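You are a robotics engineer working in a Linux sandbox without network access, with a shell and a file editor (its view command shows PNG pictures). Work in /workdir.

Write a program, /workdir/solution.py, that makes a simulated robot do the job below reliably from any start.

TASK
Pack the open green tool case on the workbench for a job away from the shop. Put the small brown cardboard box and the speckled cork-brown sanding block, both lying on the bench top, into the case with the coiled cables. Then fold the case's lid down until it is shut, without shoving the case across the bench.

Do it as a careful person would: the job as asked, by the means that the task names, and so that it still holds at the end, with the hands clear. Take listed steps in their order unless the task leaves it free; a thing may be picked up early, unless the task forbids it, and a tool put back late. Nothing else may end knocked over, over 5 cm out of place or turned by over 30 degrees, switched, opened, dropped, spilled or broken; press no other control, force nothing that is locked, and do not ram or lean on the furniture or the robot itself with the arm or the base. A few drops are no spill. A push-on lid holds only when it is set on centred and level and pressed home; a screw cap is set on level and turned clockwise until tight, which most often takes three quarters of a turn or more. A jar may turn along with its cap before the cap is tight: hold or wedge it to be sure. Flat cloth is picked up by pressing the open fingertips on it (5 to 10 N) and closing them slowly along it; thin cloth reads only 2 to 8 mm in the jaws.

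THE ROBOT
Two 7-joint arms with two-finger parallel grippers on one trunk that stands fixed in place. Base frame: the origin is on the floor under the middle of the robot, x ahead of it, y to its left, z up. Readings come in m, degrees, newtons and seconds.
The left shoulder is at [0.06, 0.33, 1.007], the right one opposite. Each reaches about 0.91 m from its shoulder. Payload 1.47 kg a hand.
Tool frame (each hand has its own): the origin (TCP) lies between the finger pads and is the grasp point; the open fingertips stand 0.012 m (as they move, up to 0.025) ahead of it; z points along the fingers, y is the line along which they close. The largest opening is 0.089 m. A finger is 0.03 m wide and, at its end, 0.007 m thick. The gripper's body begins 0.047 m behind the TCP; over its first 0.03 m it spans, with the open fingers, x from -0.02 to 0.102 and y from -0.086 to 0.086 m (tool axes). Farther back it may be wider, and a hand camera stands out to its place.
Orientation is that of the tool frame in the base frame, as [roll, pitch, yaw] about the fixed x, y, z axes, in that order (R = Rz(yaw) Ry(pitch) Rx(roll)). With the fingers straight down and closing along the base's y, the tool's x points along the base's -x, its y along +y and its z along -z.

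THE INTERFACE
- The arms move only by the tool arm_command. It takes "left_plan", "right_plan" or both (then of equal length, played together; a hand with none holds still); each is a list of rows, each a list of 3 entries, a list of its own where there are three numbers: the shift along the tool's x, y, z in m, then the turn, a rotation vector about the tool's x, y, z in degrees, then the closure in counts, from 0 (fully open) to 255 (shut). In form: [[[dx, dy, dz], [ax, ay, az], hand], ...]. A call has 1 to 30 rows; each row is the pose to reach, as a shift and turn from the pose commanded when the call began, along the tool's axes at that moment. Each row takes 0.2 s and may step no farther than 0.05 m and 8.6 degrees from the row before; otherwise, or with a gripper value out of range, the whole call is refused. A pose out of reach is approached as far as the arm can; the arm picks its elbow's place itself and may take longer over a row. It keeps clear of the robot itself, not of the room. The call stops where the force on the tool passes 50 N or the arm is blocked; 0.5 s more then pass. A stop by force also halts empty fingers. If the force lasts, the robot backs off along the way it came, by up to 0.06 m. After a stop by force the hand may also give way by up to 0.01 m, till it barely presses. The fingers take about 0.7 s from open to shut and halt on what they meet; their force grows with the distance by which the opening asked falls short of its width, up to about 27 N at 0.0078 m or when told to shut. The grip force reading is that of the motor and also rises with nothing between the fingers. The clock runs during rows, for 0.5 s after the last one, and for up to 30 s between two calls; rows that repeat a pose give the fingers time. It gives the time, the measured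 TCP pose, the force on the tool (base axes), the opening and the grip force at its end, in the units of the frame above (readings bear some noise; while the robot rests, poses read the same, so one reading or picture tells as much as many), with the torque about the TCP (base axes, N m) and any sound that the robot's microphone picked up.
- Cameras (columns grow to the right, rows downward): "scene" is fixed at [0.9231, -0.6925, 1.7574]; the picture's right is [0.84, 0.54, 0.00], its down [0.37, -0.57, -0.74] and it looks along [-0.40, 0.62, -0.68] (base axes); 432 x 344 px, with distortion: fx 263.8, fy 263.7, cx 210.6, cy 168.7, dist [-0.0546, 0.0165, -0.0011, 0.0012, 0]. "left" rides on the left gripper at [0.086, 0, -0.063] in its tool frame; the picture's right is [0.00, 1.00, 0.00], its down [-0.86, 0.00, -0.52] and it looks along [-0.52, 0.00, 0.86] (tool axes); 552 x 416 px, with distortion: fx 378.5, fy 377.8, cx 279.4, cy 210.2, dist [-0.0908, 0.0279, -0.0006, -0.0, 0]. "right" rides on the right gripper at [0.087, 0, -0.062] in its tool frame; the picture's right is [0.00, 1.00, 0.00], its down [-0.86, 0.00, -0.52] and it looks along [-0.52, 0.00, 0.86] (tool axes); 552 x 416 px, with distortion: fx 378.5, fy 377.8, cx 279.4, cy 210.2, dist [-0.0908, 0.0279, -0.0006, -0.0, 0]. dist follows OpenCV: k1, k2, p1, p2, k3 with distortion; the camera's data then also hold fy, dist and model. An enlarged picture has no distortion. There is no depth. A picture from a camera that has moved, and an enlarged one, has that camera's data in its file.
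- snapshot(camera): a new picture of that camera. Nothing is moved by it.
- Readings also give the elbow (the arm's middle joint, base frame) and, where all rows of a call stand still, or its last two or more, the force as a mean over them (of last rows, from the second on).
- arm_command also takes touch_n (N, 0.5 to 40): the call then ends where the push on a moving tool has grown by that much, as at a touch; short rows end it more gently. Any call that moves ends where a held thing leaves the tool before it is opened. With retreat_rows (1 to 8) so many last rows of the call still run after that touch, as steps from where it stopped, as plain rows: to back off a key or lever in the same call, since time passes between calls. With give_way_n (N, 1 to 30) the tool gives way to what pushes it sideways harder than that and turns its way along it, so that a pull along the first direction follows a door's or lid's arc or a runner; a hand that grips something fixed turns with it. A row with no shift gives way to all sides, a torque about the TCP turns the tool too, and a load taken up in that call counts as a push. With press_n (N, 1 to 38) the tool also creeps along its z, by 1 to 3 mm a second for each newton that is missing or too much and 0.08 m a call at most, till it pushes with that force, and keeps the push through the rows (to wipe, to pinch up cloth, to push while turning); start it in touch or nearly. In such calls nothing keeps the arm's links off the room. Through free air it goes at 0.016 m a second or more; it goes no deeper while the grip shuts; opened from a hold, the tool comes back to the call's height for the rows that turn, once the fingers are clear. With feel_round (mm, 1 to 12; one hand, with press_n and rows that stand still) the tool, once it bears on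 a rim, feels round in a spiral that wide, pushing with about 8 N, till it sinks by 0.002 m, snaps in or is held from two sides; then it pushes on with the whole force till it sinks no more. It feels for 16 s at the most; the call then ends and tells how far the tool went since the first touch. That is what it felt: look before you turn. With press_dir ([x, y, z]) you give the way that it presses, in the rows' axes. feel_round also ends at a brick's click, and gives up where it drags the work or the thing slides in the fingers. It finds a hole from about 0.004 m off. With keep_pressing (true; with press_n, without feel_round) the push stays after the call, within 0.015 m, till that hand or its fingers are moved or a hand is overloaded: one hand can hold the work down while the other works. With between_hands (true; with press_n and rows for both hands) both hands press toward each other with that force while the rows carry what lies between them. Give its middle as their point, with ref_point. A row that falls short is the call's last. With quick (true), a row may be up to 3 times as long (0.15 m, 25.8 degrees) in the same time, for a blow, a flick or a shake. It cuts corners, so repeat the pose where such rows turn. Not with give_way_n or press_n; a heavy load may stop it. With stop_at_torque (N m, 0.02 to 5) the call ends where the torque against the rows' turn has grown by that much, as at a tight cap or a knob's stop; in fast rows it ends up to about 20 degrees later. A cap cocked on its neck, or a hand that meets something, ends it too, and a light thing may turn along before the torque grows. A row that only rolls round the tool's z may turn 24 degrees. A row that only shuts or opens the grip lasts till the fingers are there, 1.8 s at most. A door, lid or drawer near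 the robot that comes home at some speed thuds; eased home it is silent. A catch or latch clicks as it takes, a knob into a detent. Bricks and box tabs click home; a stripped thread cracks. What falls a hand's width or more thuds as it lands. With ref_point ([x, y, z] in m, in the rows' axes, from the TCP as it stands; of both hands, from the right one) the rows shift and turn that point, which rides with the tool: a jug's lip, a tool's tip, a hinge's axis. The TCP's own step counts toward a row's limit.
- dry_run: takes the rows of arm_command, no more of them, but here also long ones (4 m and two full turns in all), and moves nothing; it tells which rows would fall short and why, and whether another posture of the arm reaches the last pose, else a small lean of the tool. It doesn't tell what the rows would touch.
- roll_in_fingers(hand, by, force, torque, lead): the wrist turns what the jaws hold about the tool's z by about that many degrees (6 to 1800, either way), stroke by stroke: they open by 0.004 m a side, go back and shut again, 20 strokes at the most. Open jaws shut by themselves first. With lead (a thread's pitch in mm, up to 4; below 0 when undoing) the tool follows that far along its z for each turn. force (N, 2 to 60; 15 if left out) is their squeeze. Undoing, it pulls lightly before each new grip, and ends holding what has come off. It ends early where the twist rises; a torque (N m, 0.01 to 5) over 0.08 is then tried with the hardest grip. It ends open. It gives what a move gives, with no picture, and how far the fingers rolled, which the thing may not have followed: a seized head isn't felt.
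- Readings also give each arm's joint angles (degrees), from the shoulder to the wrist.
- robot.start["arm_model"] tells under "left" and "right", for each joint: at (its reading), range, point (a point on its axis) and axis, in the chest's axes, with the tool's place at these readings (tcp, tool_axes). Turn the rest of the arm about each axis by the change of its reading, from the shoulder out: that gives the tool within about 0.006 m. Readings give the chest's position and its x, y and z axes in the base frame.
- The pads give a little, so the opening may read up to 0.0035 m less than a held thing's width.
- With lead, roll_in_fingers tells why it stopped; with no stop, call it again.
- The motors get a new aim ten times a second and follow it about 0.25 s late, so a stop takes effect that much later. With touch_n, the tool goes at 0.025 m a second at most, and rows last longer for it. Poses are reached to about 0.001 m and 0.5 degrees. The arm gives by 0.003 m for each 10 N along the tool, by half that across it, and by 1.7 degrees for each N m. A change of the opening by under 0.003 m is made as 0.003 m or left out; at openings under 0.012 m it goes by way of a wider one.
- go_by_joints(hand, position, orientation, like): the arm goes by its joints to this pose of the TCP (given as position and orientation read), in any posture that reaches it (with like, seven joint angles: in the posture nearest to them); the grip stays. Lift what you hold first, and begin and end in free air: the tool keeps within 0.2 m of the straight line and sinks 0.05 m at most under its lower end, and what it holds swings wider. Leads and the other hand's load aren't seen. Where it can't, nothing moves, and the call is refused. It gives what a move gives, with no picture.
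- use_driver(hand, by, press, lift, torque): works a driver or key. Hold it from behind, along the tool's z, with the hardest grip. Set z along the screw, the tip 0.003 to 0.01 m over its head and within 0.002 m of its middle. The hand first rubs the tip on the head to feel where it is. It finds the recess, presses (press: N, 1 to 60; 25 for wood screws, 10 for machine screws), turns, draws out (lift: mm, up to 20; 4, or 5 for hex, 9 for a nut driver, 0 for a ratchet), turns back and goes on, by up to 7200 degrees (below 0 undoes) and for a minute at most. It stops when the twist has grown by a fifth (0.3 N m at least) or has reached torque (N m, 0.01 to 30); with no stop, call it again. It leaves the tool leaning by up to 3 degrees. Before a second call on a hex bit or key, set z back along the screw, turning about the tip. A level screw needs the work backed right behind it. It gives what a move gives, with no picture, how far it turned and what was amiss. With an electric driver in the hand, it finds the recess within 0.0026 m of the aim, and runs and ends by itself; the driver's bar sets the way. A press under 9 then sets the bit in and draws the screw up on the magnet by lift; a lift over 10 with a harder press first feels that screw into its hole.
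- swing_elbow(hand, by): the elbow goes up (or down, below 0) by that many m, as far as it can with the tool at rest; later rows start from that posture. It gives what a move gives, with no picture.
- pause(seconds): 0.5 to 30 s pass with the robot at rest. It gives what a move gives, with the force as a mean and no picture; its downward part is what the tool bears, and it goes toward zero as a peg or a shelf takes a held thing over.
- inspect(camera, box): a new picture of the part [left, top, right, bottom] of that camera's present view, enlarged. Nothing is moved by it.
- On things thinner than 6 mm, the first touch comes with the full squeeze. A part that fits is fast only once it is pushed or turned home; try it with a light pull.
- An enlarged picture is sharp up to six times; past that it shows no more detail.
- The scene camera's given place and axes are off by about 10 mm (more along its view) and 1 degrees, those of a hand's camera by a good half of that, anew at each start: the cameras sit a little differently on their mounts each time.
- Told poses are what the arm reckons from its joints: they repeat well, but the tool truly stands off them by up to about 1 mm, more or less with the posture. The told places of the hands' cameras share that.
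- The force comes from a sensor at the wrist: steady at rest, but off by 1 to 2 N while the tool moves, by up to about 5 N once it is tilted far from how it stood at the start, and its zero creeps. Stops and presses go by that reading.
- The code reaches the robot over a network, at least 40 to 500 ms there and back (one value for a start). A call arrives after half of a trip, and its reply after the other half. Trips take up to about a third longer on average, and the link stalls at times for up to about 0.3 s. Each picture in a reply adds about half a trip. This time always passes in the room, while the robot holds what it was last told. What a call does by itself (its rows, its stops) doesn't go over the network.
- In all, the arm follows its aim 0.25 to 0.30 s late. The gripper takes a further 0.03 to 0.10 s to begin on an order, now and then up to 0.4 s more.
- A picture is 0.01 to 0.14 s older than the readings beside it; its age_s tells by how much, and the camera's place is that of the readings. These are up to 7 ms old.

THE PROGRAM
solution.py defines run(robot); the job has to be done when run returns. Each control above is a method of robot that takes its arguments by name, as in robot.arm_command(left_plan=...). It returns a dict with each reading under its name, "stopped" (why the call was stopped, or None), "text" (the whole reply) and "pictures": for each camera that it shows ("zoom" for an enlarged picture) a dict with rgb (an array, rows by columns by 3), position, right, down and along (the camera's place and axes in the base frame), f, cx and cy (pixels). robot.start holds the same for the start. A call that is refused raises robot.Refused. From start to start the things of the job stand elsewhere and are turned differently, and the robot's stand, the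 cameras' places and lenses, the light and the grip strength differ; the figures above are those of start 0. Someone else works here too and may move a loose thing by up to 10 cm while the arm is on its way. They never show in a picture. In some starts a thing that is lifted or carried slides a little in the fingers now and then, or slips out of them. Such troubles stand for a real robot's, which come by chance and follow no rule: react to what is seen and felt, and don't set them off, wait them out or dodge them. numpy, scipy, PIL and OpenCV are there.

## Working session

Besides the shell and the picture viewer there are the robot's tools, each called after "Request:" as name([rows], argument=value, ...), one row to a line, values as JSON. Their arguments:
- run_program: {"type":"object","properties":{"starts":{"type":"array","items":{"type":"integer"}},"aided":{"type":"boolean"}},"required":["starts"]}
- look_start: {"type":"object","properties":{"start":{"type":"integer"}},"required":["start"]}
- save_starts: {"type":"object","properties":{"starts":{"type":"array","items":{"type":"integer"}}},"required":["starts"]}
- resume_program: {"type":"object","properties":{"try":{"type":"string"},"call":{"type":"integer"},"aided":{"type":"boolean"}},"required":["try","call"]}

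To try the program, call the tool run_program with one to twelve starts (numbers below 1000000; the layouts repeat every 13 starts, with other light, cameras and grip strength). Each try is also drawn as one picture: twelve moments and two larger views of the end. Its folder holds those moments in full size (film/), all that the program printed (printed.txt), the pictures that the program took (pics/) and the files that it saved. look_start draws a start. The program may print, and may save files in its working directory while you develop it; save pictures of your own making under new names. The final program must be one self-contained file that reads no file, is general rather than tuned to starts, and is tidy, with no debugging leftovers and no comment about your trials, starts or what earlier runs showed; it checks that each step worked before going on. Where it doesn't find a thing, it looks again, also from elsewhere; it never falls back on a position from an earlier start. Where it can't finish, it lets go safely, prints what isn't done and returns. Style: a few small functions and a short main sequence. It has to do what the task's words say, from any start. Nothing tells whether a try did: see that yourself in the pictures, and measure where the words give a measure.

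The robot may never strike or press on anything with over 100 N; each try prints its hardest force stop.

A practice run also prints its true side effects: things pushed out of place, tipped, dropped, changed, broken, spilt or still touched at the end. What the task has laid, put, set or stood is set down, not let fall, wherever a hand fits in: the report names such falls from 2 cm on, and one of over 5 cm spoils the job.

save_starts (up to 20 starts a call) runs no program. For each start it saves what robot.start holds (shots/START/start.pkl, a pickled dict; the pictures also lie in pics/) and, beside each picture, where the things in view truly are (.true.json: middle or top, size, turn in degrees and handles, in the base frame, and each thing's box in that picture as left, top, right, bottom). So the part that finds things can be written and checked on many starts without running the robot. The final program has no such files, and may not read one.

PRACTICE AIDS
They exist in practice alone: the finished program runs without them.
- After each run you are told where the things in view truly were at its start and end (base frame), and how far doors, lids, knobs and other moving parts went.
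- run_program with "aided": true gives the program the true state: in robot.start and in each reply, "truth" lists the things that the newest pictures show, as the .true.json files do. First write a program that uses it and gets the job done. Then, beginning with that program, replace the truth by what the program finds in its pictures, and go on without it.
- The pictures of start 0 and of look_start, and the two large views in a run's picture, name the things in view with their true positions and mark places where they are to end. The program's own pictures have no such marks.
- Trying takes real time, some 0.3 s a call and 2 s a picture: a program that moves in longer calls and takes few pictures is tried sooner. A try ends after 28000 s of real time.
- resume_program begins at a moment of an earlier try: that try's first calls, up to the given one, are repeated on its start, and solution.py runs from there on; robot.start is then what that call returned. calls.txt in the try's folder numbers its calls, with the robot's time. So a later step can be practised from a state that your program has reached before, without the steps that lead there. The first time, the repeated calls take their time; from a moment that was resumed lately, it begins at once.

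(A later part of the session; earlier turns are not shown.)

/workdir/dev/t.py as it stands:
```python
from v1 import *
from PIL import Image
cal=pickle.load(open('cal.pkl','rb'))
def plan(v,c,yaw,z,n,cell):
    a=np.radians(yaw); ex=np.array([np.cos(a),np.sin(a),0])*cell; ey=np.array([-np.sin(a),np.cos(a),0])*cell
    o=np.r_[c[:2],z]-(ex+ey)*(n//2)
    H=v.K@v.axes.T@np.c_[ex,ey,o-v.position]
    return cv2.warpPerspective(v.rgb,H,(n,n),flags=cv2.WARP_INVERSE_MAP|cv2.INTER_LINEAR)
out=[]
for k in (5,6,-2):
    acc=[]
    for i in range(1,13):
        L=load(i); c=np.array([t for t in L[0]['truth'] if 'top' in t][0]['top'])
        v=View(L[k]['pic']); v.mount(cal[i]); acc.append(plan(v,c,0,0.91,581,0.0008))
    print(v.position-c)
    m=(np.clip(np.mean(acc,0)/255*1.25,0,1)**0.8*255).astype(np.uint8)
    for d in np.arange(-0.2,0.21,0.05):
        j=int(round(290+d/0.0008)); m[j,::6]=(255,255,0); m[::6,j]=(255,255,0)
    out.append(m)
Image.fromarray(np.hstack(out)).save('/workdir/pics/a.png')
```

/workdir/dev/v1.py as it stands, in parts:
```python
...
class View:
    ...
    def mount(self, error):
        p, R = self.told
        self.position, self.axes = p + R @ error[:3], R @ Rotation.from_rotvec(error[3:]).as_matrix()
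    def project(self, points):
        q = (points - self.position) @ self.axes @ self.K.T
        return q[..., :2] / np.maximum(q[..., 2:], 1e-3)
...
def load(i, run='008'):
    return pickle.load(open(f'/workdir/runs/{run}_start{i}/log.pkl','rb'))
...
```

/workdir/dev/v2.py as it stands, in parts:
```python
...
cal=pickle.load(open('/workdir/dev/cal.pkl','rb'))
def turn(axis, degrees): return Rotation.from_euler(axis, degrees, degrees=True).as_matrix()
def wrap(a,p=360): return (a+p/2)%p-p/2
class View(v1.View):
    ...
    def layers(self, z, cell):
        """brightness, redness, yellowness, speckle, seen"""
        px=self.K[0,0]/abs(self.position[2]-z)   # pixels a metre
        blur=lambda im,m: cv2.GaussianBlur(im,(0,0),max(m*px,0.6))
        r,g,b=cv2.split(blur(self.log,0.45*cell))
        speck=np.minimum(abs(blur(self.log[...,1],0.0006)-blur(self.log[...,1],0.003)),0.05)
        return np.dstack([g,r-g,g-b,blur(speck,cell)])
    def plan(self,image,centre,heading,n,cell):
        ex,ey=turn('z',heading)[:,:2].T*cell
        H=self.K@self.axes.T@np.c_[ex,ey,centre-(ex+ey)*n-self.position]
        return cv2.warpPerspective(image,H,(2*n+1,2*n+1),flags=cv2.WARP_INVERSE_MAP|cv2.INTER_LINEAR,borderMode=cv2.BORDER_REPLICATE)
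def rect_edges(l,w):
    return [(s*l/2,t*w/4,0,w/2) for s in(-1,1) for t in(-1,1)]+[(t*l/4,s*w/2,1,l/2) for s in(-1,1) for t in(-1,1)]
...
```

View /workdir/pics/a.png

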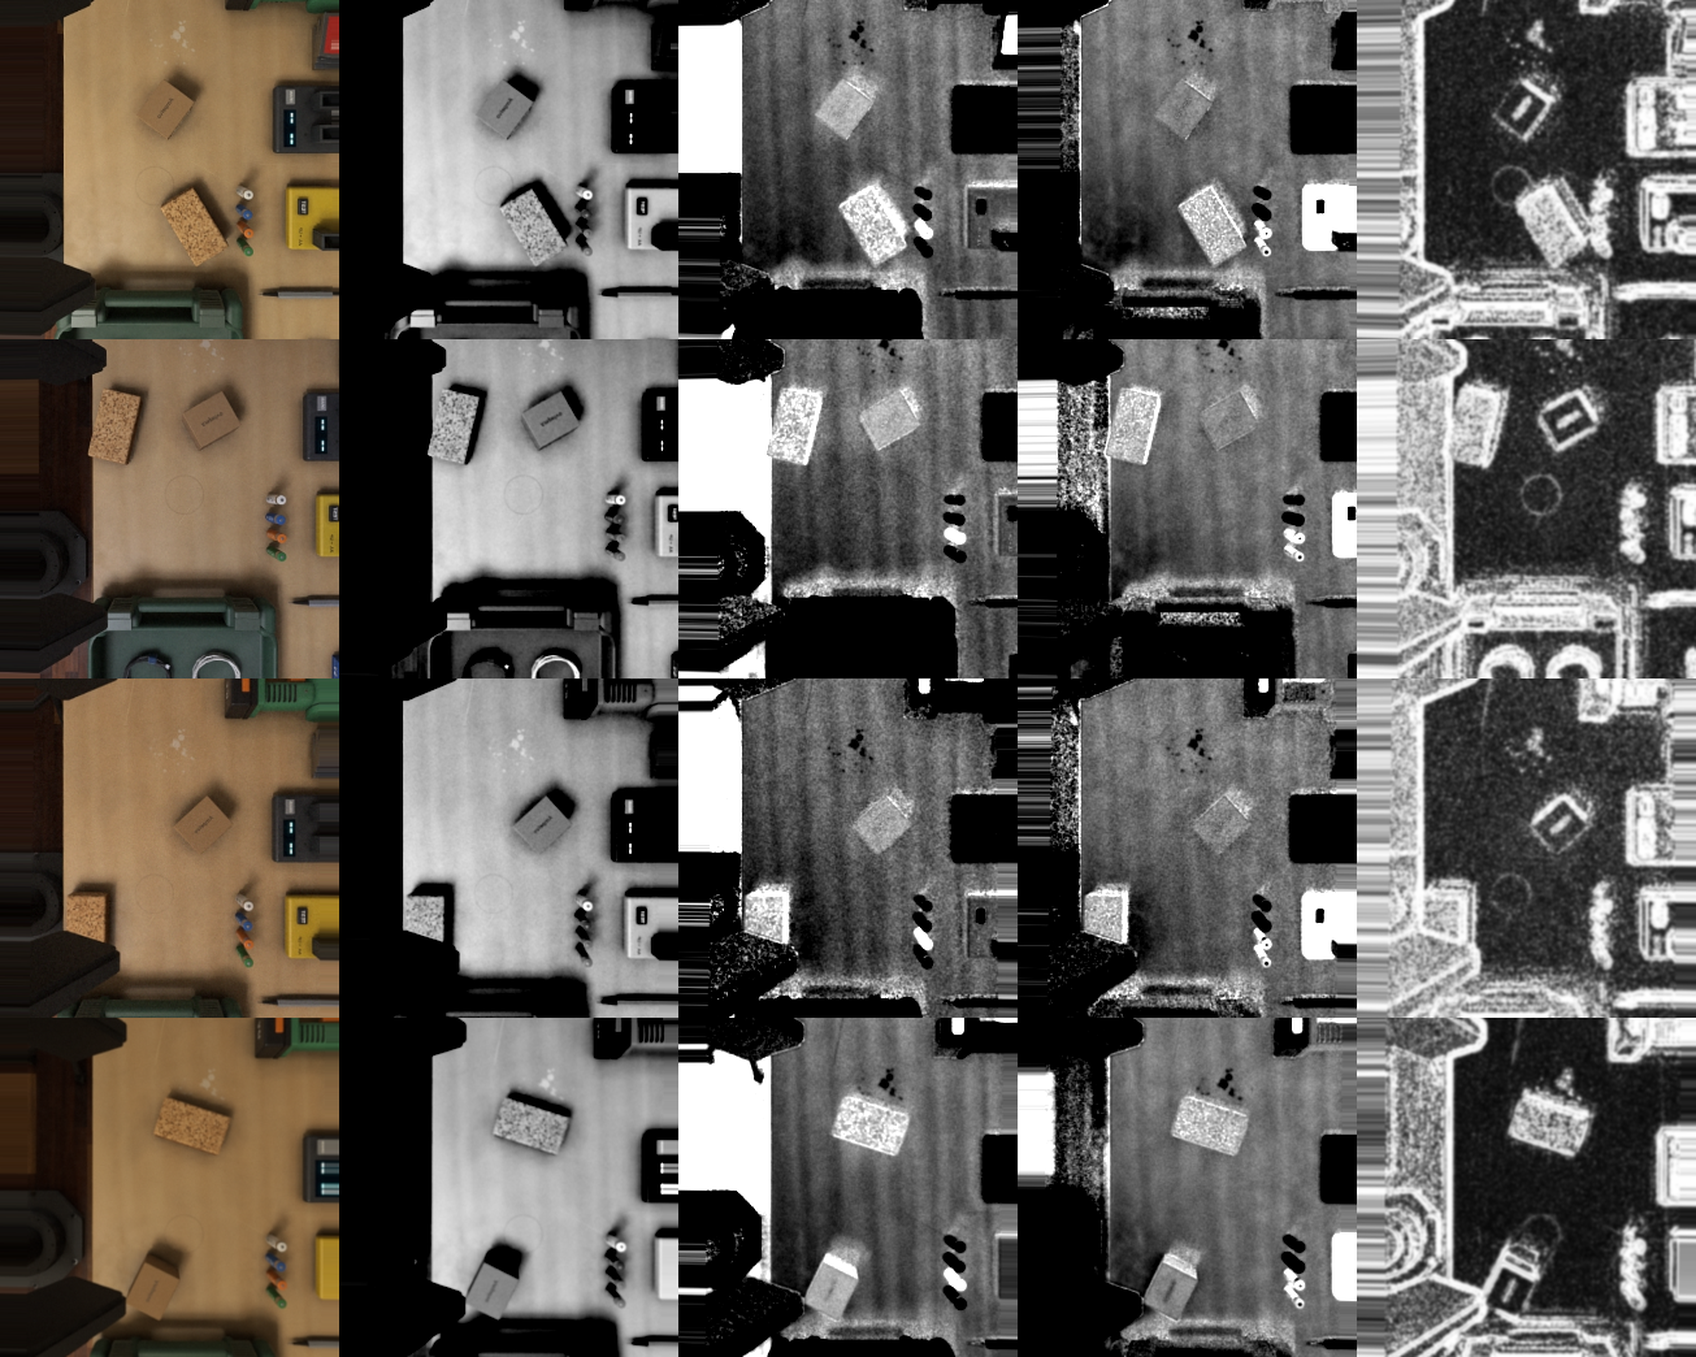

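```bash
cd /workdir/dev && cat > v3.py <<'E'
from v2 import *
def bench_colour(views):
    px=[v.plan(v.layers(0.86,0.004),np.array([0.63,-0.33,0.86]),0,30,0.004).reshape(-1,4) for v in views]
    return np.median(np.vstack(px),0)
def scan(view,im,edges,centre,headings,reach,cell,weights=W,g0=0.06,fill=None,maps=False):
    m=int(reach/cell); pad=int(max(max(abs(e[0]),abs(e[1]))+e[3]/2 for e in edges)/cell)+5; n=m+pad
    seen=np.pad(np.ones((im.shape[0]-6,im.shape[1]-6),np.float32),3)
    best=(-1,); out=[]
    for h in headings:
        P=view.plan(im,centre,h,n,cell); S=view.plan(seen,centre,h,n,cell)
        cache={}; total=0
        for x,y,ax,length in edges:
            if (ax,length) not in cache:
                k=int(length/cell*0.45)*2+1; box=(k,1) if ax else (1,k)
                G=cv2.blur(cv2.Sobel(P,-1,1-ax,ax,ksize=1),box)*weights
                g=np.sqrt(np.einsum('ijk,ijk->ij',G,G)); s=cv2.blur(S,box)
                g=np.maximum(g-np.minimum(np.roll(g,3,1-ax),np.roll(g,-3,1-ax)),0)
                cache[ax,length]=np.where(s>0.7,np.log((g+0.005)/(g+g0)),np.log(0.25)).astype(np.float32)
            total=total+cv2.getRectSubPix(cache[ax,length],(2*m+1,2*m+1),(n+x/cell,n+y/cell))
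        score=np.exp(total/len(edges)); es=score
        if fill is not None:
            l,w,mat=fill; box=(int(l/cell*0.42)*2+1,int(w/cell*0.42)*2+1)
            inner=cv2.blur(view.plan(mat*seen,centre,h,n,cell),box)/np.maximum(cv2.blur(S,box),0.4)
            inner=inner[pad:-pad,pad:-pad]
            score=score*inner
        j,i=np.unravel_index(score.argmax(),score.shape)
        pos=centre+turn('z',h)@[(i-m)*cell,(j-m)*cell,0]
        if score[j,i]>best[0]: best=(score[j,i],pos,h,es[j,i],inner[j,i] if fill else None)
        if maps: out.append((h,score))
    return (best,out,m) if maps else best
def material(view,z,bench,speckled):
    c=view.layers(z,0.003); d=c-bench
    brown=np.clip((d[...,1]-0.005)/0.02,0,1)*(d[...,1]<0.15)*(d[...,2]>-0.05)*(d[...,2]<0.2)
    px=view.K[0,0]/abs(view.position[2]-z)
    g=cv2.GaussianBlur(view.log[...,1],(0,0),max(0.0008*px,0.6))
    s=np.sqrt(np.maximum(cv2.cornerMinEigenVal(g,int(0.008*px)+1,3),0))*0.001*px
    return (brown*((s>TH)==speckled)).astype(np.float32), s
TH=0.005
if __name__=='__main__':
    from PIL import Image
    rows=[]
    for i,k in ((5,7),(7,7),(9,7),(11,7),(10,7),(10,8),(10,15),(10,16)):
        L=load(i); v=View(L[7]['pic']); v.mount(cal[i]); b=bench_colour([v]); v=View(L[k]['pic']); v.mount(cal[i])
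        m,s=material(v,0.9,b,True); m2,_=material(v,0.9,b,False)
        rows.append(np.hstack([v.rgb,(np.dstack([m,m2,np.clip(s/0.02,0,1)])*255).astype(np.uint8)]))
    im=Image.fromarray(np.hstack([np.vstack(rows[:4]),np.vstack(rows[4:])])); im.resize((int(im.size[0]*.75),int(im.size[1]*.75)),Image.LANCZOS).save('/workdir/pics/a.png')
E
python v3.py
```

```text
(no output)
```

View /workdir/pics/a.png

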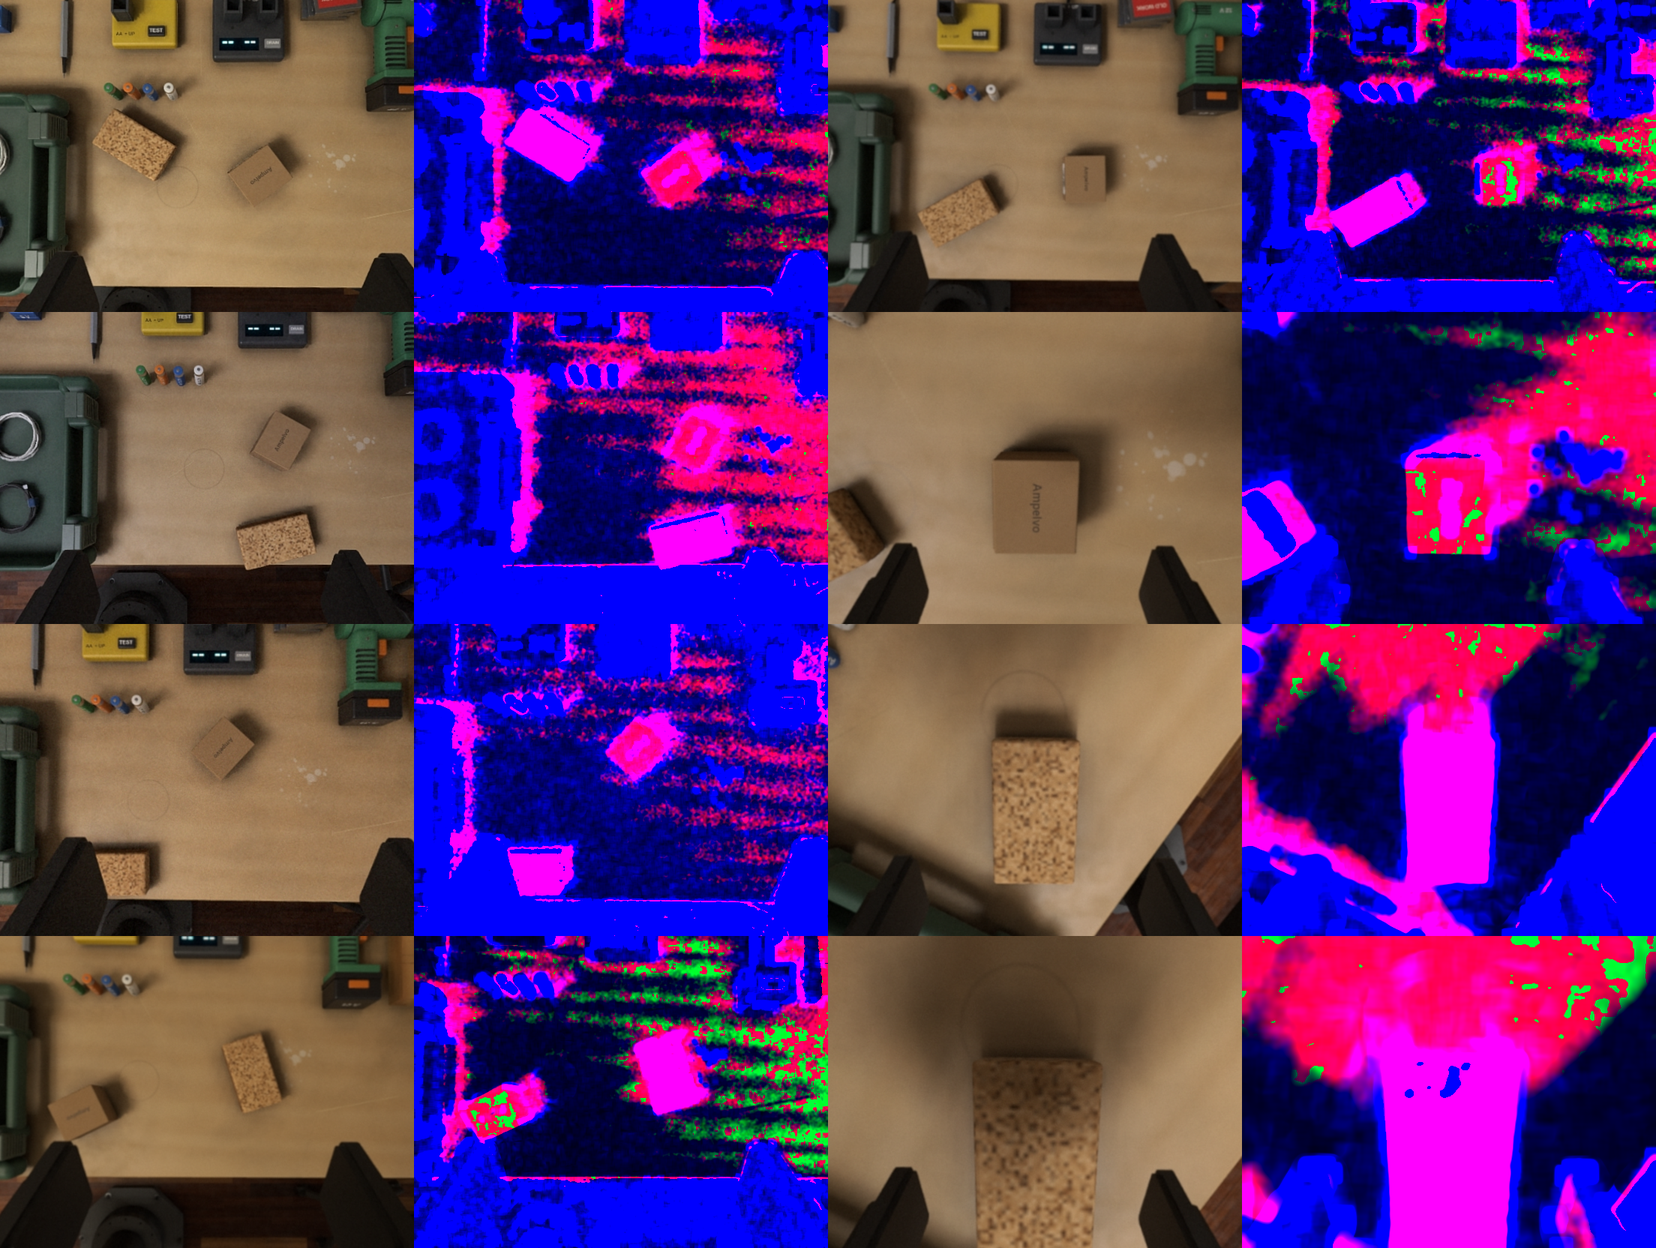

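```bash
cd /workdir/dev && cat > t3.py <<'E'
from v3 import *
import collections
for i in range(1,13):
    L=load(i); v=View(L[7]['pic']); v.mount(cal[i]); b=bench_colour([v]); st=collections.defaultdict(list)
    for k,e in enumerate(L):
        if e['tag'] not in ('survey','hover','low','packed','placed'): continue
        v=View(e['pic']); v.mount(cal[i])
        for name,(l,w,h) in ITEM.items():
            T=[t for t in e['truth'] if t['name']==name]
            if not T: continue
            T=T[0]; c=np.array(T['centre'])+[0,0,h/2]; uv=v.project(c)
            if not(170<uv[0]<400 and 70<uv[1]<350): continue
            _,s=material(v,c[2],b,True); d=v.layers(c[2],0.003)-b
            P=v.plan(np.dstack([d[...,:3],s]),c,T['yaw'],60,0.001)
            P=P[60-int(w*420):60+int(w*420),60-int(l*420):60+int(l*420)].reshape(-1,4)
            st[name].append(np.percentile(P,[20,80],axis=0))
    for name in ITEM:
        a=np.array(st[name]); print(i,name[-5:],len(a),b[:3].round(2),'lo',a[:,0].min(0).round(3),'hi',a[:,1].max(0).round(3))
E
python t3.py
```

```text
1 d box 4 [4.92 0.24 0.36] lo [-0.544  0.042  0.015  0.007] hi [-0.1    0.063  0.04   0.026]
1 block 7 [4.92 0.24 0.36] lo [-0.594  0.057  0.069  0.055] hi [0.099 0.112 0.112 0.115]
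2 d box 7 [5.09 0.24 0.38] lo [-0.291  0.023  0.017  0.003] hi [0.009 0.043 0.047 0.033]
2 block 7 [5.09 0.24 0.38] lo [-0.546  0.044  0.057  0.041] hi [0.098 0.104 0.111 0.114]
3 d box 5 [5.02 0.21 0.35] lo [-0.805  0.026  0.007  0.006] hi [-0.043  0.079  0.059  0.043]
3 block 7 [5.02 0.21 0.35] lo [-0.444  0.052  0.059  0.053] hi [0.056 0.111 0.108 0.113]
4 d box 4 [5.1  0.21 0.37] lo [-0.898  0.032  0.013  0.005] hi [-0.2    0.076  0.057  0.047]
4 block 5 [5.1  0.21 0.37] lo [-0.617  0.059  0.069  0.058] hi [-0.074  0.118  0.113  0.113]
5 d box 5 [4.92 0.2  0.35] lo [-0.462  0.023  0.009  0.007] hi [-0.029  0.057  0.041  0.033]
5 block 7 [4.92 0.2  0.35] lo [-0.559  0.053  0.067  0.052] hi [0.028 0.103 0.106 0.112]
6 d box 5 [4.92 0.24 0.36] lo [-0.421  0.028  0.011  0.005] hi [-0.018  0.054  0.041  0.03 ]
6 block 7 [4.92 0.24 0.36] lo [-0.388  0.053  0.067  0.058] hi [0.093 0.099 0.11  0.114]
7 d box 7 [4.91 0.18 0.23] lo [-0.935  0.03   0.009  0.008] hi [-0.107  0.092  0.091  0.037]
7 block 7 [4.91 0.18 0.23] lo [-0.586  0.061  0.069  0.053] hi [0.015 0.113 0.111 0.118]
8 d box 5 [5.09 0.2  0.29] lo [-0.367  0.024  0.021  0.006] hi [-0.101  0.055  0.055  0.036]
8 block 9 [5.09 0.2  0.29] lo [-0.561  0.053  0.066  0.05 ] hi [0.076 0.114 0.122 0.117]
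9 d box 5 [4.88 0.24 0.33] lo [-0.435  0.025  0.006  0.009] hi [0.109 0.049 0.038 0.032]
9 block 5 [4.88 0.24 0.33] lo [-0.307  0.055  0.064  0.053] hi [0.031 0.097 0.104 0.112]
10 d box 5 [4.85 0.2  0.31] lo [-0.72   0.025  0.005  0.005] hi [0.176 0.088 0.077 0.04 ]
10 block 7 [4.85 0.2  0.31] lo [-0.52   0.055  0.058  0.029] hi [0.115 0.113 0.105 0.104]
11 d box 4 [4.82 0.24 0.41] lo [-0.654  0.028  0.012  0.005] hi [0.139 0.057 0.046 0.025]
11 block 7 [4.82 0.24 0.41] lo [-0.533  0.058  0.067  0.033] hi [0.061 0.103 0.105 0.107]
12 d box 5 [5.   0.24 0.39] lo [-0.95   0.03   0.013  0.004] hi [0.027 0.066 0.047 0.043]
12 block 4 [5.   0.24 0.39] lo [-0.463  0.058  0.066  0.041] hi [0.008 0.105 0.103 0.109]
```

```bash
cd /workdir/dev && sed -i 's/^TH=0.005/TH=0.025/' v3.py && cat > t4.py <<'E'
from v3 import *
import sys
for i in range(1,13):
    L=load(i); v=View(L[7]['pic']); v.mount(cal[i]); bench=bench_colour([v])
    for k,e in enumerate(L):
        if e['tag'] not in sys.argv[1:]: continue
        v=View(e['pic']); v.mount(cal[i])
        for name,(l,w,h) in ITEM.items():
            T=[t for t in e['truth'] if t['name']==name]
            ctr=np.array([0.62,-0.3,0.86+h]); t0=time.time()
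            mat=material(v,ctr[2],bench,name[0]=='s')[0]
            b,out,m=scan(v,v.layers(ctr[2],0.003),rect_edges(l,w),ctr,range(0,180,5),0.3,0.003,fill=(l,w,mat),maps=True)
            f=scan(v,v.layers(ctr[2],0.001),rect_edges(l,w),b[1],b[2]+np.arange(-5,6),0.008,0.001,fill=(l,w,mat))
            c=np.array(T[0]['centre']) if T else np.zeros(3)
            false=0
            for hh,s in out:
                d=turn('z',hh).T@(c-ctr)/0.003+m; jj,ii=np.mgrid[:2*m+1,:2*m+1]
                false=max(false,s[np.hypot(ii-d[0],jj-d[1])>12].max())
            print(i,k,e['tag'],name[-5:],'%.2f (%.2f %.2f) fine %.2f false %.2f'%(b[0],b[3],b[4],f[0],false),*([((f[1]-c)[:2]*1000).round(0),'%.0f'%wrap(f[2]-T[0]['yaw'],180), 'IN' if c[1]>-0.1 else ''] if T else ['none']))
E
python t4.py survey
```

```text
1 7 survey d box 0.69 (0.84 0.82) fine 0.66 false 0.43 [-0.  0.] 0 
1 7 survey block 0.82 (0.82 1.00) fine 0.78 false 0.28 [-1.  3.] 0 
1 13 survey d box 0.70 (0.85 0.83) fine 0.67 false 0.41 [1. 0.] 0 
1 13 survey block 0.82 (0.82 1.00) fine 0.76 false 0.31 [0. 3.] 0 
2 7 survey d box 0.73 (0.85 0.86) fine 0.67 false 0.50 [ 0. -1.] -1 
2 7 survey block 0.82 (0.82 1.00) fine 0.77 false 0.34 [-0. -1.] 0 
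2 17 survey d box 0.45 (0.62 0.73) fine 0.23 false 0.45 [ 161. -282.] -21 IN
2 17 survey block 0.80 (0.81 0.99) fine 0.76 false 0.34 [-0. -1.] 0 
3 7 survey d box 0.77 (0.85 0.90) fine 0.70 false 0.57 [1. 0.] -1 
3 7 survey block 0.83 (0.83 1.00) fine 0.77 false 0.34 [-1.  2.] 1 
3 16 survey d box 0.43 (0.61 0.71) fine 0.27 false 0.43 [ 174. -289.] -38 IN
3 16 survey block 0.82 (0.82 1.00) fine 0.78 false 0.29 [-2.  1.] 0 
4 7 survey d box 0.78 (0.87 0.90) fine 0.75 false 0.50 [-0.  0.] 0 
4 7 survey block 0.82 (0.82 1.00) fine 0.76 false 0.31 [0. 3.] 0 
4 14 survey d box 0.49 (0.59 0.83) fine 0.35 false 0.49 [ 166. -292.] -47 IN
4 14 survey block 0.82 (0.82 1.00) fine 0.77 false 0.29 [0. 3.] 0 
5 7 survey d box 0.63 (0.74 0.85) fine 0.52 false 0.35 [ 0. -1.] 0 
5 7 survey block 0.86 (0.86 1.00) fine 0.78 false 0.38 [-1. -0.] 0 
5 14 survey d box 0.38 (0.67 0.57) fine 0.29 false 0.38 [ 167. -295.] -52 IN
5 14 survey block 0.85 (0.85 1.00) fine 0.77 false 0.38 [-0.  1.] 0 
6 7 survey d box 0.66 (0.81 0.82) fine 0.60 false 0.36 [ 1. -0.] -1 
6 7 survey block 0.83 (0.83 1.00) fine 0.80 false 0.36 [-2.  0.] 1 
6 14 survey d box 0.29 (0.60 0.49) fine 0.21 false 0.29 [ 169. -297.] 48 IN
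6 14 survey block 0.82 (0.82 1.00) fine 0.79 false 0.33 [-3.  1.] 1 
7 7 survey d box 0.63 (0.77 0.82) fine 0.63 false 0.38 [-1. -0.] -1 
7 7 survey block 0.89 (0.89 1.00) fine 0.84 false 0.43 [-1.  1.] 1 
7 16 survey d box 0.40 (0.70 0.57) fine 0.25 false 0.40 [ 220. -410.] -17 IN
7 16 survey block 0.88 (0.88 1.00) fine 0.83 false 0.41 [-1.  1.] 0 
8 7 survey d box 0.65 (0.79 0.83) fine 0.64 false 0.43 [-0. -1.] 0 
8 7 survey block 0.83 (0.83 1.00) fine 0.75 false 0.34 [-0.  2.] 0 
8 14 survey d box 0.40 (0.63 0.64) fine 0.25 false 0.40 [ 161. -275.] -59 IN
8 14 survey block 0.83 (0.83 1.00) fine 0.75 false 0.33 [-2.  2.] 0 
9 7 survey d box 0.64 (0.75 0.85) fine 0.57 false 0.30 [0. 1.] 0 
9 7 survey block 0.55 (0.66 0.83) fine 0.47 false 0.55 [  1. -21.] 4 
9 14 survey d box 0.20 (0.39 0.50) fine 0.15 false 0.20 [ 241. -612.] 42 IN
9 14 survey block 0.56 (0.76 0.74) fine 0.42 false 0.49 [ 12. -13.] -24 
10 7 survey d box 0.73 (0.80 0.91) fine 0.61 false 0.45 [1. 1.] 1 
10 7 survey block 0.77 (0.86 0.89) fine 0.65 false 0.35 [ 1. -1.] 0 
10 14 survey d box 0.41 (0.69 0.59) fine 0.29 false 0.41 [ 301. -448.] -40 IN
10 14 survey block 0.77 (0.86 0.89) fine 0.66 false 0.34 [ 1. -1.] 0 
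11 7 survey d box 0.82 (0.84 0.97) fine 0.71 false 0.47 [1. 1.] 0 
11 7 survey block 0.78 (0.81 0.96) fine 0.64 false 0.29 [-2.  2.] 0 
11 14 survey d box 0.45 (0.65 0.69) fine 0.30 false 0.45 [ 163. -292.] -45 IN
11 14 survey block 0.78 (0.81 0.97) fine 0.65 false 0.30 [1. 3.] 0 
12 7 survey d box 0.71 (0.80 0.88) fine 0.68 false 0.53 [1. 1.] 0 
12 7 survey block 0.81 (0.81 1.00) fine 0.72 false 0.34 [1. 1.] 0 
12 14 survey d box 0.43 (0.62 0.70) fine 0.27 false 0.43 [ 174. -292.] -43 IN
12 14 survey block 0.81 (0.81 1.00) fine 0.72 false 0.34 [1. 1.] 0 
```

```bash
cd /workdir/dev && cat > t5.py <<'E'
from v3 import *
import sys
for i in range(1,13):
    L=load(i); v=View(L[7]['pic']); v.mount(cal[i]); bench=bench_colour([v])
    line=''
    for k,e in enumerate(L):
        if e['tag'] not in sys.argv[1:]: continue
        v=View(e['pic']); v.mount(cal[i])
        for name,(l,w,h) in ITEM.items():
            T=[t for t in e['truth'] if t['name']==name]
            if not T: continue
            c=np.array(T[0]['centre'])
            if e['tag']!='packed' and np.linalg.norm(c[:2]-e['pose'][0][:2])>0.04: continue
            ctr=c+[0.011,-0.007,h/2]
            mat=material(v,ctr[2],bench,name[0]=='s')[0]
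            b=scan(v,v.layers(ctr[2],0.003),rect_edges(l,w),ctr,range(0,180,5),0.12,0.003,fill=(l,w,mat))
            f=scan(v,v.layers(ctr[2],0.001),rect_edges(l,w),b[1],b[2]+np.arange(-5,6),0.008,0.001,fill=(l,w,mat))
            line+=' | %s %s %.2f %.2f %s %.0f'%(e['tag'][:2],name[-3:],b[0],f[0],((f[1]-c)[:2]*1000).round(0).astype(int),wrap(f[2]-T[0]['yaw'],180))
    print(i,line)
E
python t5.py hover low; python t5.py placed packed
```

```text
1  | ho box 0.70 0.70 [ 1 -1] 0 | lo box 0.48 0.51 [0 0] 1 | ho ock 0.77 0.79 [1 2] 0 | lo ock 0.56 0.59 [2 2] 0
2  | ho box 0.60 0.61 [ 1 -1] 0 | ho box 0.63 0.62 [0 0] 0 | ho box 0.61 0.62 [0 0] 0 | lo box 0.63 0.63 [0 0] 0 | ho ock 0.82 0.80 [1 0] 0 | lo ock 0.61 0.59 [-1  0] 0
3  | ho box 0.67 0.65 [-1  1] -1 | ho box 0.70 0.70 [-1  1] 1 | lo box 0.49 0.26 [19 -7] -27 | ho ock 0.81 0.71 [ 0 -1] 1 | lo ock 0.60 0.51 [  2 -13] 3
4  | ho box 0.67 0.68 [0 0] -1 | lo box 0.56 0.52 [6 3] 0 | ho ock 0.77 0.79 [1 1] 0 | lo ock 0.48 0.45 [5 3] 1
5  | ho box 0.71 0.70 [0 0] 0 | lo box 0.51 0.48 [ 5 -6] 0 | ho ock 0.78 0.81 [0 2] 0 | lo ock 0.49 0.35 [15 18] -9
6  | ho box 0.72 0.71 [0 0] 0 | lo box 0.72 0.71 [1 1] 0 | ho ock 0.83 0.77 [ 2 -1] 1 | lo ock 0.63 0.59 [1 0] 2
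7  | ho box 0.70 0.70 [ 0 -1] 0 | ho box 0.70 0.70 [ 0 -1] 0 | lo box 0.53 0.53 [-1  0] 0 | ho ock 0.87 0.85 [ 0 -2] 0 | lo ock 0.59 0.47 [  3 -20] 5
8  | ho box 0.59 0.59 [1 0] 1 | lo box 0.48 0.46 [ 0 -1] 0 | ho ock 0.81 0.79 [1 0] 0 | ho ock 0.83 0.79 [1 1] 0 | ho ock 0.79 0.80 [1 1] 0 | lo ock 0.60 0.53 [3 1] 0
9  | ho box 0.69 0.67 [0 1] 1 | lo box 0.66 0.69 [0 1] 1 | ho ock 0.78 0.62 [1 1] 0 | lo ock 0.62 0.56 [ 2 -1] 0
10  | ho box 0.70 0.68 [0 0] -1 | lo box 0.56 0.62 [0 0] 0 | ho ock 0.83 0.81 [ 1 -1] 0 | lo ock 0.61 0.58 [0 0] 0
11  | ho box 0.73 0.71 [0 1] 0 | lo box 0.58 0.63 [0 0] -1 | ho ock 0.78 0.76 [3 2] 0 | lo ock 0.61 0.57 [0 1] 0
12  | ho box 0.69 0.69 [1 0] 0 | lo box 0.56 0.64 [0 0] 1 | ho ock 0.85 0.80 [0 0] 0 | lo ock 0.61 0.60 [0 0] 0
1  | pl ock 0.95 0.94 [ 1 -1] 0 | pa box 0.51 0.49 [-1 21] -2 | pa ock 0.95 0.92 [-1  0] 0 | pa box 0.13 0.11 [ 17 139] -50 | pa ock 0.95 0.94 [-1  1] 0
2  | pl box 0.74 0.74 [0 0] -1 | pl ock 0.94 0.94 [1 0] 0 | pa box 0.84 0.79 [0 1] 0 | pa ock 0.95 0.92 [0 0] 0 | pa box 0.83 0.80 [0 1] 0 | pa ock 0.95 0.93 [0 0] 0
3  | pl box 0.74 0.74 [-1  1] 0 | pl ock 0.94 0.93 [0 0] 0 | pa box 0.83 0.79 [0 1] 0 | pa ock 0.95 0.92 [-1  0] 1 | pa box 0.81 0.79 [0 1] 0 | pa ock 0.96 0.93 [-1  1] 0
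4  | pl box 0.76 0.74 [0 1] 1 | pl ock 0.94 0.94 [0 0] 1 | pa box 0.80 0.76 [ 2 -1] 0 | pa ock 0.95 0.92 [0 0] 0 | pa box 0.82 0.79 [1 0] 0 | pa ock 0.95 0.94 [-1  1] 0
5  | pl box 0.70 0.71 [0 0] -1 | pl ock 0.94 0.94 [1 1] 0 | pa box 0.80 0.78 [-1  1] 0 | pa ock 0.95 0.93 [-1  1] 0 | pa box 0.79 0.78 [-1  1] 0 | pa ock 0.96 0.94 [-1  2] 0
6  | pl box 0.74 0.74 [0 0] 0 | pl ock 0.94 0.92 [1 1] 0 | pa box 0.80 0.78 [0 0] 0 | pa ock 0.95 0.92 [0 0] 0 | pa box 0.80 0.79 [-1  1] 0 | pa ock 0.95 0.94 [-1  1] 0
7  | pl box 0.73 0.73 [ 0 -1] -1 | pl ock 0.95 0.94 [0 0] 0 | pa box 0.80 0.78 [-1  1] 0 | pa ock 0.96 0.92 [-1 -1] 0 | pa box 0.81 0.79 [0 0] 0 | pa ock 0.96 0.94 [-1  0] 0
8  | pl box 0.73 0.72 [1 0] -1 | pl ock 0.95 0.94 [ 1 -1] 0 | pa box 0.80 0.76 [ 2 -1] 0 | pa ock 0.95 0.92 [0 0] 0 | pa box 0.81 0.79 [0 1] 0 | pa ock 0.95 0.93 [0 1] 0
9  | pl box 0.72 0.72 [-1  1] -1 | pl ock 0.95 0.93 [0 0] 0 | pa box 0.78 0.73 [-1  1] 1 | pa ock 0.95 0.92 [-1  1] 0 | pa box 0.80 0.75 [-1  1] 0 | pa ock 0.95 0.93 [-1  1] 0
10  | pl box 0.73 0.72 [0 0] 0 | pl ock 0.95 0.94 [ 1 -1] 0 | pa box 0.88 0.83 [0 0] 1 | pa ock 0.93 0.88 [ 0 -1] 0 | pa box 0.89 0.84 [0 0] 0 | pa ock 0.94 0.91 [0 0] 0
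11  | pl box 0.77 0.76 [0 1] 0 | pl ock 0.95 0.94 [-1  1] 0 | pa box 0.83 0.77 [-1  2] 0 | pa ock 0.95 0.89 [-2  2] -1 | pa box 0.88 0.83 [-2  1] 0 | pa ock 0.95 0.91 [-2  1] 0
12  | pl box 0.75 0.75 [0 0] 0 | pa box 0.85 0.81 [0 1] 0 | pa ock 0.02 0.02 [-46  77] 36 | pa box 0.85 0.81 [0 1] 1 | pa ock 0.00 0.00 [-118 -134] 54
```

```bash
cd /workdir/dev && cat > t6.py <<'E'
from v3 import *
import sys
rng=np.random.default_rng(0)
for i in range(1,13):
    L=load(i); v=View(L[7]['pic']); v.mount(cal[i]); bench=bench_colour([v])
    line=''
    for k,e in enumerate(L):
        if e['tag'] not in sys.argv[1:]: continue
        v=View(e['pic']); v.mount(cal[i])
        for name,(l,w,h) in ITEM.items():
            T=[t for t in e['truth'] if t['name']==name]
            if not T: continue
            c=np.array(T[0]['centre'])+[0,0,h/2]
            if np.linalg.norm(c[:2]-e['pose'][0][:2])>0.004: continue
            R=e['pose'][1]; hd=np.degrees(np.arctan2(R[1,0],R[0,0]))
            mat=material(v,c[2],bench,name[0]=='s')[0]; im=v.layers(c[2],0.001)
            E=[x for x in rect_edges(l,w) if x[0]>0]
            f=scan(v,im,E,c,hd+np.arange(-3,4),0.005,0.001,fill=(l,w,mat))
            fs=[scan(v,im,E,c+turn('z',hd)@[dx,dy,0],hd+np.arange(-3,4,3),0.005,0.001,fill=(l,w,mat))[0] for dx in (-0.04,-0.03,-0.02,0,0.02,0.03,0.04) for dy in(-0.02,0,0.015) if dx or dy]
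            line+=' | %s %s %.2f %s false %.2f'%(e['tag'][:2],name[-3:],f[0],((f[1]-c)@turn('z',hd)*1000).round(0).astype(int)[:2],max(fs))
    print(i,line)
E
python t6.py low down
```

```text
1  | lo box 0.68 [0 0] false 0.43 | lo ock 0.82 [2 0] false 0.69 | do ock 0.85 [2 0] false 0.66
2  | lo box 0.60 [0 0] false 0.35 | do box 0.39 [0 1] false 0.26 | lo ock 0.85 [-1 -1] false 0.71 | do ock 0.93 [0 1] false 0.75
3  | lo box 0.63 [0 1] false 0.44 | do box 0.43 [0 2] false 0.30 | lo ock 0.81 [0 3] false 0.75 | do ock 0.85 [0 2] false 0.65
4  | lo box 0.65 [0 0] false 0.37 | do box 0.47 [0 3] false 0.45 | lo ock 0.81 [1 0] false 0.69 | do ock 0.90 [ 1 -1] false 0.72
5  | lo box 0.73 [-1  0] false 0.40 | do box 0.49 [0 0] false 0.46 | lo ock 0.82 [1 0] false 0.66 | do ock 0.92 [2 0] false 0.72
6  | lo box 0.72 [-1  1] false 0.38 | do box 0.42 [0 0] false 0.26 | lo ock 0.78 [0 1] false 0.71 | do ock 0.92 [ 1 -1] false 0.74
7  | lo box 0.72 [-1 -1] false 0.40 | do box 0.48 [0 0] false 0.46 | lo ock 0.83 [1 0] false 0.76 | do ock 0.84 [ 2 -1] false 0.68
8  | lo box 0.59 [-1 -1] false 0.37 | do box 0.38 [-1  3] false 0.40 | lo ock 0.82 [1 1] false 0.62 | do ock 0.86 [ 1 -2] false 0.70
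9  | lo box 0.70 [-2  0] false 0.41 | do box 0.37 [5 3] false 0.21 | lo ock 0.75 [-1 -2] false 0.70 | do ock 0.89 [-1 -1] false 0.67
10  | lo box 0.65 [-1  0] false 0.44 | do box 0.37 [0 2] false 0.37 | lo ock 0.79 [1 1] false 0.69 | do ock 0.90 [ 3 -2] false 0.72
11  | lo box 0.60 [-1  0] false 0.36 | do box 0.42 [0 2] false 0.24 | lo ock 0.84 [-1 -1] false 0.69 | do ock 0.92 [-1  0] false 0.76
12  | lo box 0.66 [0 0] false 0.44 | do box 0.37 [0 2] false 0.31 | lo ock 0.79 [ 0 -1] false 0.68
```

```bash
cd /workdir/dev && cat > t7.py <<'E'
from v3 import *
import sys
def detail(v,c,hd,n):
    P=v.plan(cv2.GaussianBlur(v.log[...,1],(0,0),0.8),c,hd,n,0.001)
    return cv2.GaussianBlur(P,(0,0),0.8)-cv2.GaussianBlur(P,(0,0),2.5)
for i in range(1,13):
    L=load(i); line=''
    for k,e in enumerate(L):
        if e['tag'] not in ('low','down'): continue
        v=View(e['pic']); v.mount(cal[i])
        for name,(l,w,h) in ITEM.items():
            T=[t for t in e['truth'] if t['name']==name]
            if not T: continue
            c=np.array(T[0]['centre'])+[0,0,h/2]
            if np.linalg.norm(c[:2]-e['pose'][0][:2])>0.004: continue
            e0=[x for x in L[:k] if x['tag']=='hover'][-1]; v0=View(e0['pic']); v0.mount(cal[i])
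            c0=np.array([t for t in e0['truth'] if t['name']==name][0]['centre'])+[0,0,h/2]
            H=lambda e: np.degrees(np.arctan2(e['pose'][1][1,0],e['pose'][1][0,0]))
            n=110; A=detail(v0,c0,H(e0),n); B=detail(v,c,H(e),n); a,b=int(l*500)+3,int(w*500)+3
            M=cv2.matchTemplate(B,A[n-b:n+b+1,n:n+a+1],cv2.TM_CCOEFF_NORMED)
            jj,ii=np.mgrid[:M.shape[0],:M.shape[1]]; d=np.maximum(abs(jj-(n-b)),abs(ii-n))
            j,ii=np.unravel_index(np.where(d<=5,M,-1).argmax(),M.shape)
            line+=' | %s %s %.2f %s false %.2f'%(e['tag'][:2],name[-3:],M[j,ii],(int(ii-n),int(j-n+b)),M[d>10].max())
    print(i,line)
E
python t7.py
```

```text
1  | lo box 0.56 (-1, -2) false 0.46 | lo ock 0.97 (0, 0) false 0.46 | do ock 0.67 (0, 0) false 0.33
2  | lo box 0.96 (0, 0) false 0.72 | do box 0.52 (-1, 2) false 0.55 | lo ock 0.96 (0, 0) false 0.40 | do ock 0.66 (1, 1) false 0.32
3  | lo box 0.66 (0, 0) false 0.53 | do box 0.68 (0, 0) false 0.47 | lo ock 0.86 (0, 0) false 0.46 | do ock 0.56 (0, 0) false 0.47
4  | lo box 0.85 (0, 0) false 0.54 | do box 0.61 (0, 1) false 0.59 | lo ock 0.97 (0, 0) false 0.42 | do ock 0.66 (0, 0) false 0.30
5  | lo box 0.88 (0, 0) false 0.51 | do box 0.55 (1, 0) false 0.70 | lo ock 0.97 (0, 0) false 0.46 | do ock 0.65 (1, 0) false 0.33
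6  | lo box 0.74 (0, 0) false 0.79 | do box 0.56 (0, 0) false 0.59 | lo ock 0.81 (0, 0) false 0.48 | do ock 0.59 (0, 0) false 0.40
7  | lo box 0.71 (-1, 1) false 0.51 | do box 0.67 (1, 1) false 0.53 | lo ock 0.66 (0, 0) false 0.19 | do ock 0.59 (0, 0) false 0.33
8  | lo box 0.94 (0, 0) false 0.71 | do box 0.45 (-1, 2) false 0.60 | lo ock 0.90 (0, 0) false 0.37 | do ock 0.69 (1, -1) false 0.38
9  | lo box 0.69 (-1, 0) false 0.75 | do box 0.52 (0, 1) false 0.63 | lo ock 0.88 (0, 0) false 0.36 | do ock 0.56 (0, 1) false 0.28
10  | lo box 0.69 (0, 0) false 0.64 | do box 0.65 (0, 2) false 0.54 | lo ock 0.79 (0, 0) false 0.22 | do ock 0.56 (1, 0) false 0.25
11  | lo box 0.40 (1, -1) false 0.34 | do box 0.50 (1, -1) false 0.55 | lo ock 0.95 (0, 0) false 0.32 | do ock 0.71 (-1, 0) false 0.27
12  | lo box 0.65 (0, 0) false 0.64 | do box 0.63 (0, 3) false 0.40 | lo ock 0.84 (0, 0) false 0.20
```

```bash
cd /workdir/dev && python t.py && python - <<'E'
import json,glob,numpy as np
for i in range(13):
    T=json.load(open(glob.glob(f'/workdir/shots/{i}/pics/*scene*.true.json')[0]))
    T=T if isinstance(T,list) else T.get('things',T)
    c=[t for t in T if 'top' in t][0]['top']
    print(i,c[:2],[(t['name'][-3:],np.round(np.array(t['centre'][:2])-c[:2],3).tolist(),t['yaw']) for t in T if t['name'] in('cardboard box','sanding block')])
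E
```

```text
[-0.0204 -0.1126  0.4175]
[-0.0298 -0.0505  0.4014]
[-0.0181 -0.112   0.418 ]
0 [0.64, 0.085] [('box', [0.051, -0.535], -171.0), ('ock', [-0.059, -0.368], -175.0)]
1 [0.59, 0.035] [('box', [-0.081, -0.362], 97.0), ('ock', [0.032, -0.477], -121.0)]
2 [0.69, 0.085] [('box', [-0.098, -0.386], 80.0), ('ock', [0.031, -0.295], 27.0)]
3 [0.64, 0.085] [('box', [-0.039, -0.281], -170.0), ('ock', [0.019, -0.426], 91.0)]
4 [0.64, 0.085] [('box', [-0.066, -0.271], 29.0), ('ock', [-0.01, -0.559], 33.0)]
5 [0.59, 0.085] [('box', [0.024, -0.478], 127.0), ('ock', [0.07, -0.293], 59.0)]
6 [0.64, 0.085] [('box', [-0.055, -0.415], 122.0), ('ock', [0.044, -0.457], -84.0)]
7 [0.64, 0.035] [('box', [0.045, -0.471], -29.0), ('ock', [-0.107, -0.465], 103.0)]
8 [0.64, 0.035] [('box', [0.043, -0.328], 90.0), ('ock', [0.107, -0.468], -149.0)]
9 [0.59, 0.135] [('box', [0.082, -0.47], 137.0), ('ock', [-0.103, -0.304], -89.0)]
10 [0.59, 0.085] [('box', [0.017, -0.491], -178.0), ('ock', [-0.039, -0.298], -60.0)]
11 [0.64, 0.135] [('box', [-0.046, -0.279], 117.0), ('ock', [0.016, -0.534], 18.0)]
12 [0.64, 0.085] [('box', [0.041, -0.316], -173.0), ('ock', [-0.063, -0.473], -59.0)]
```

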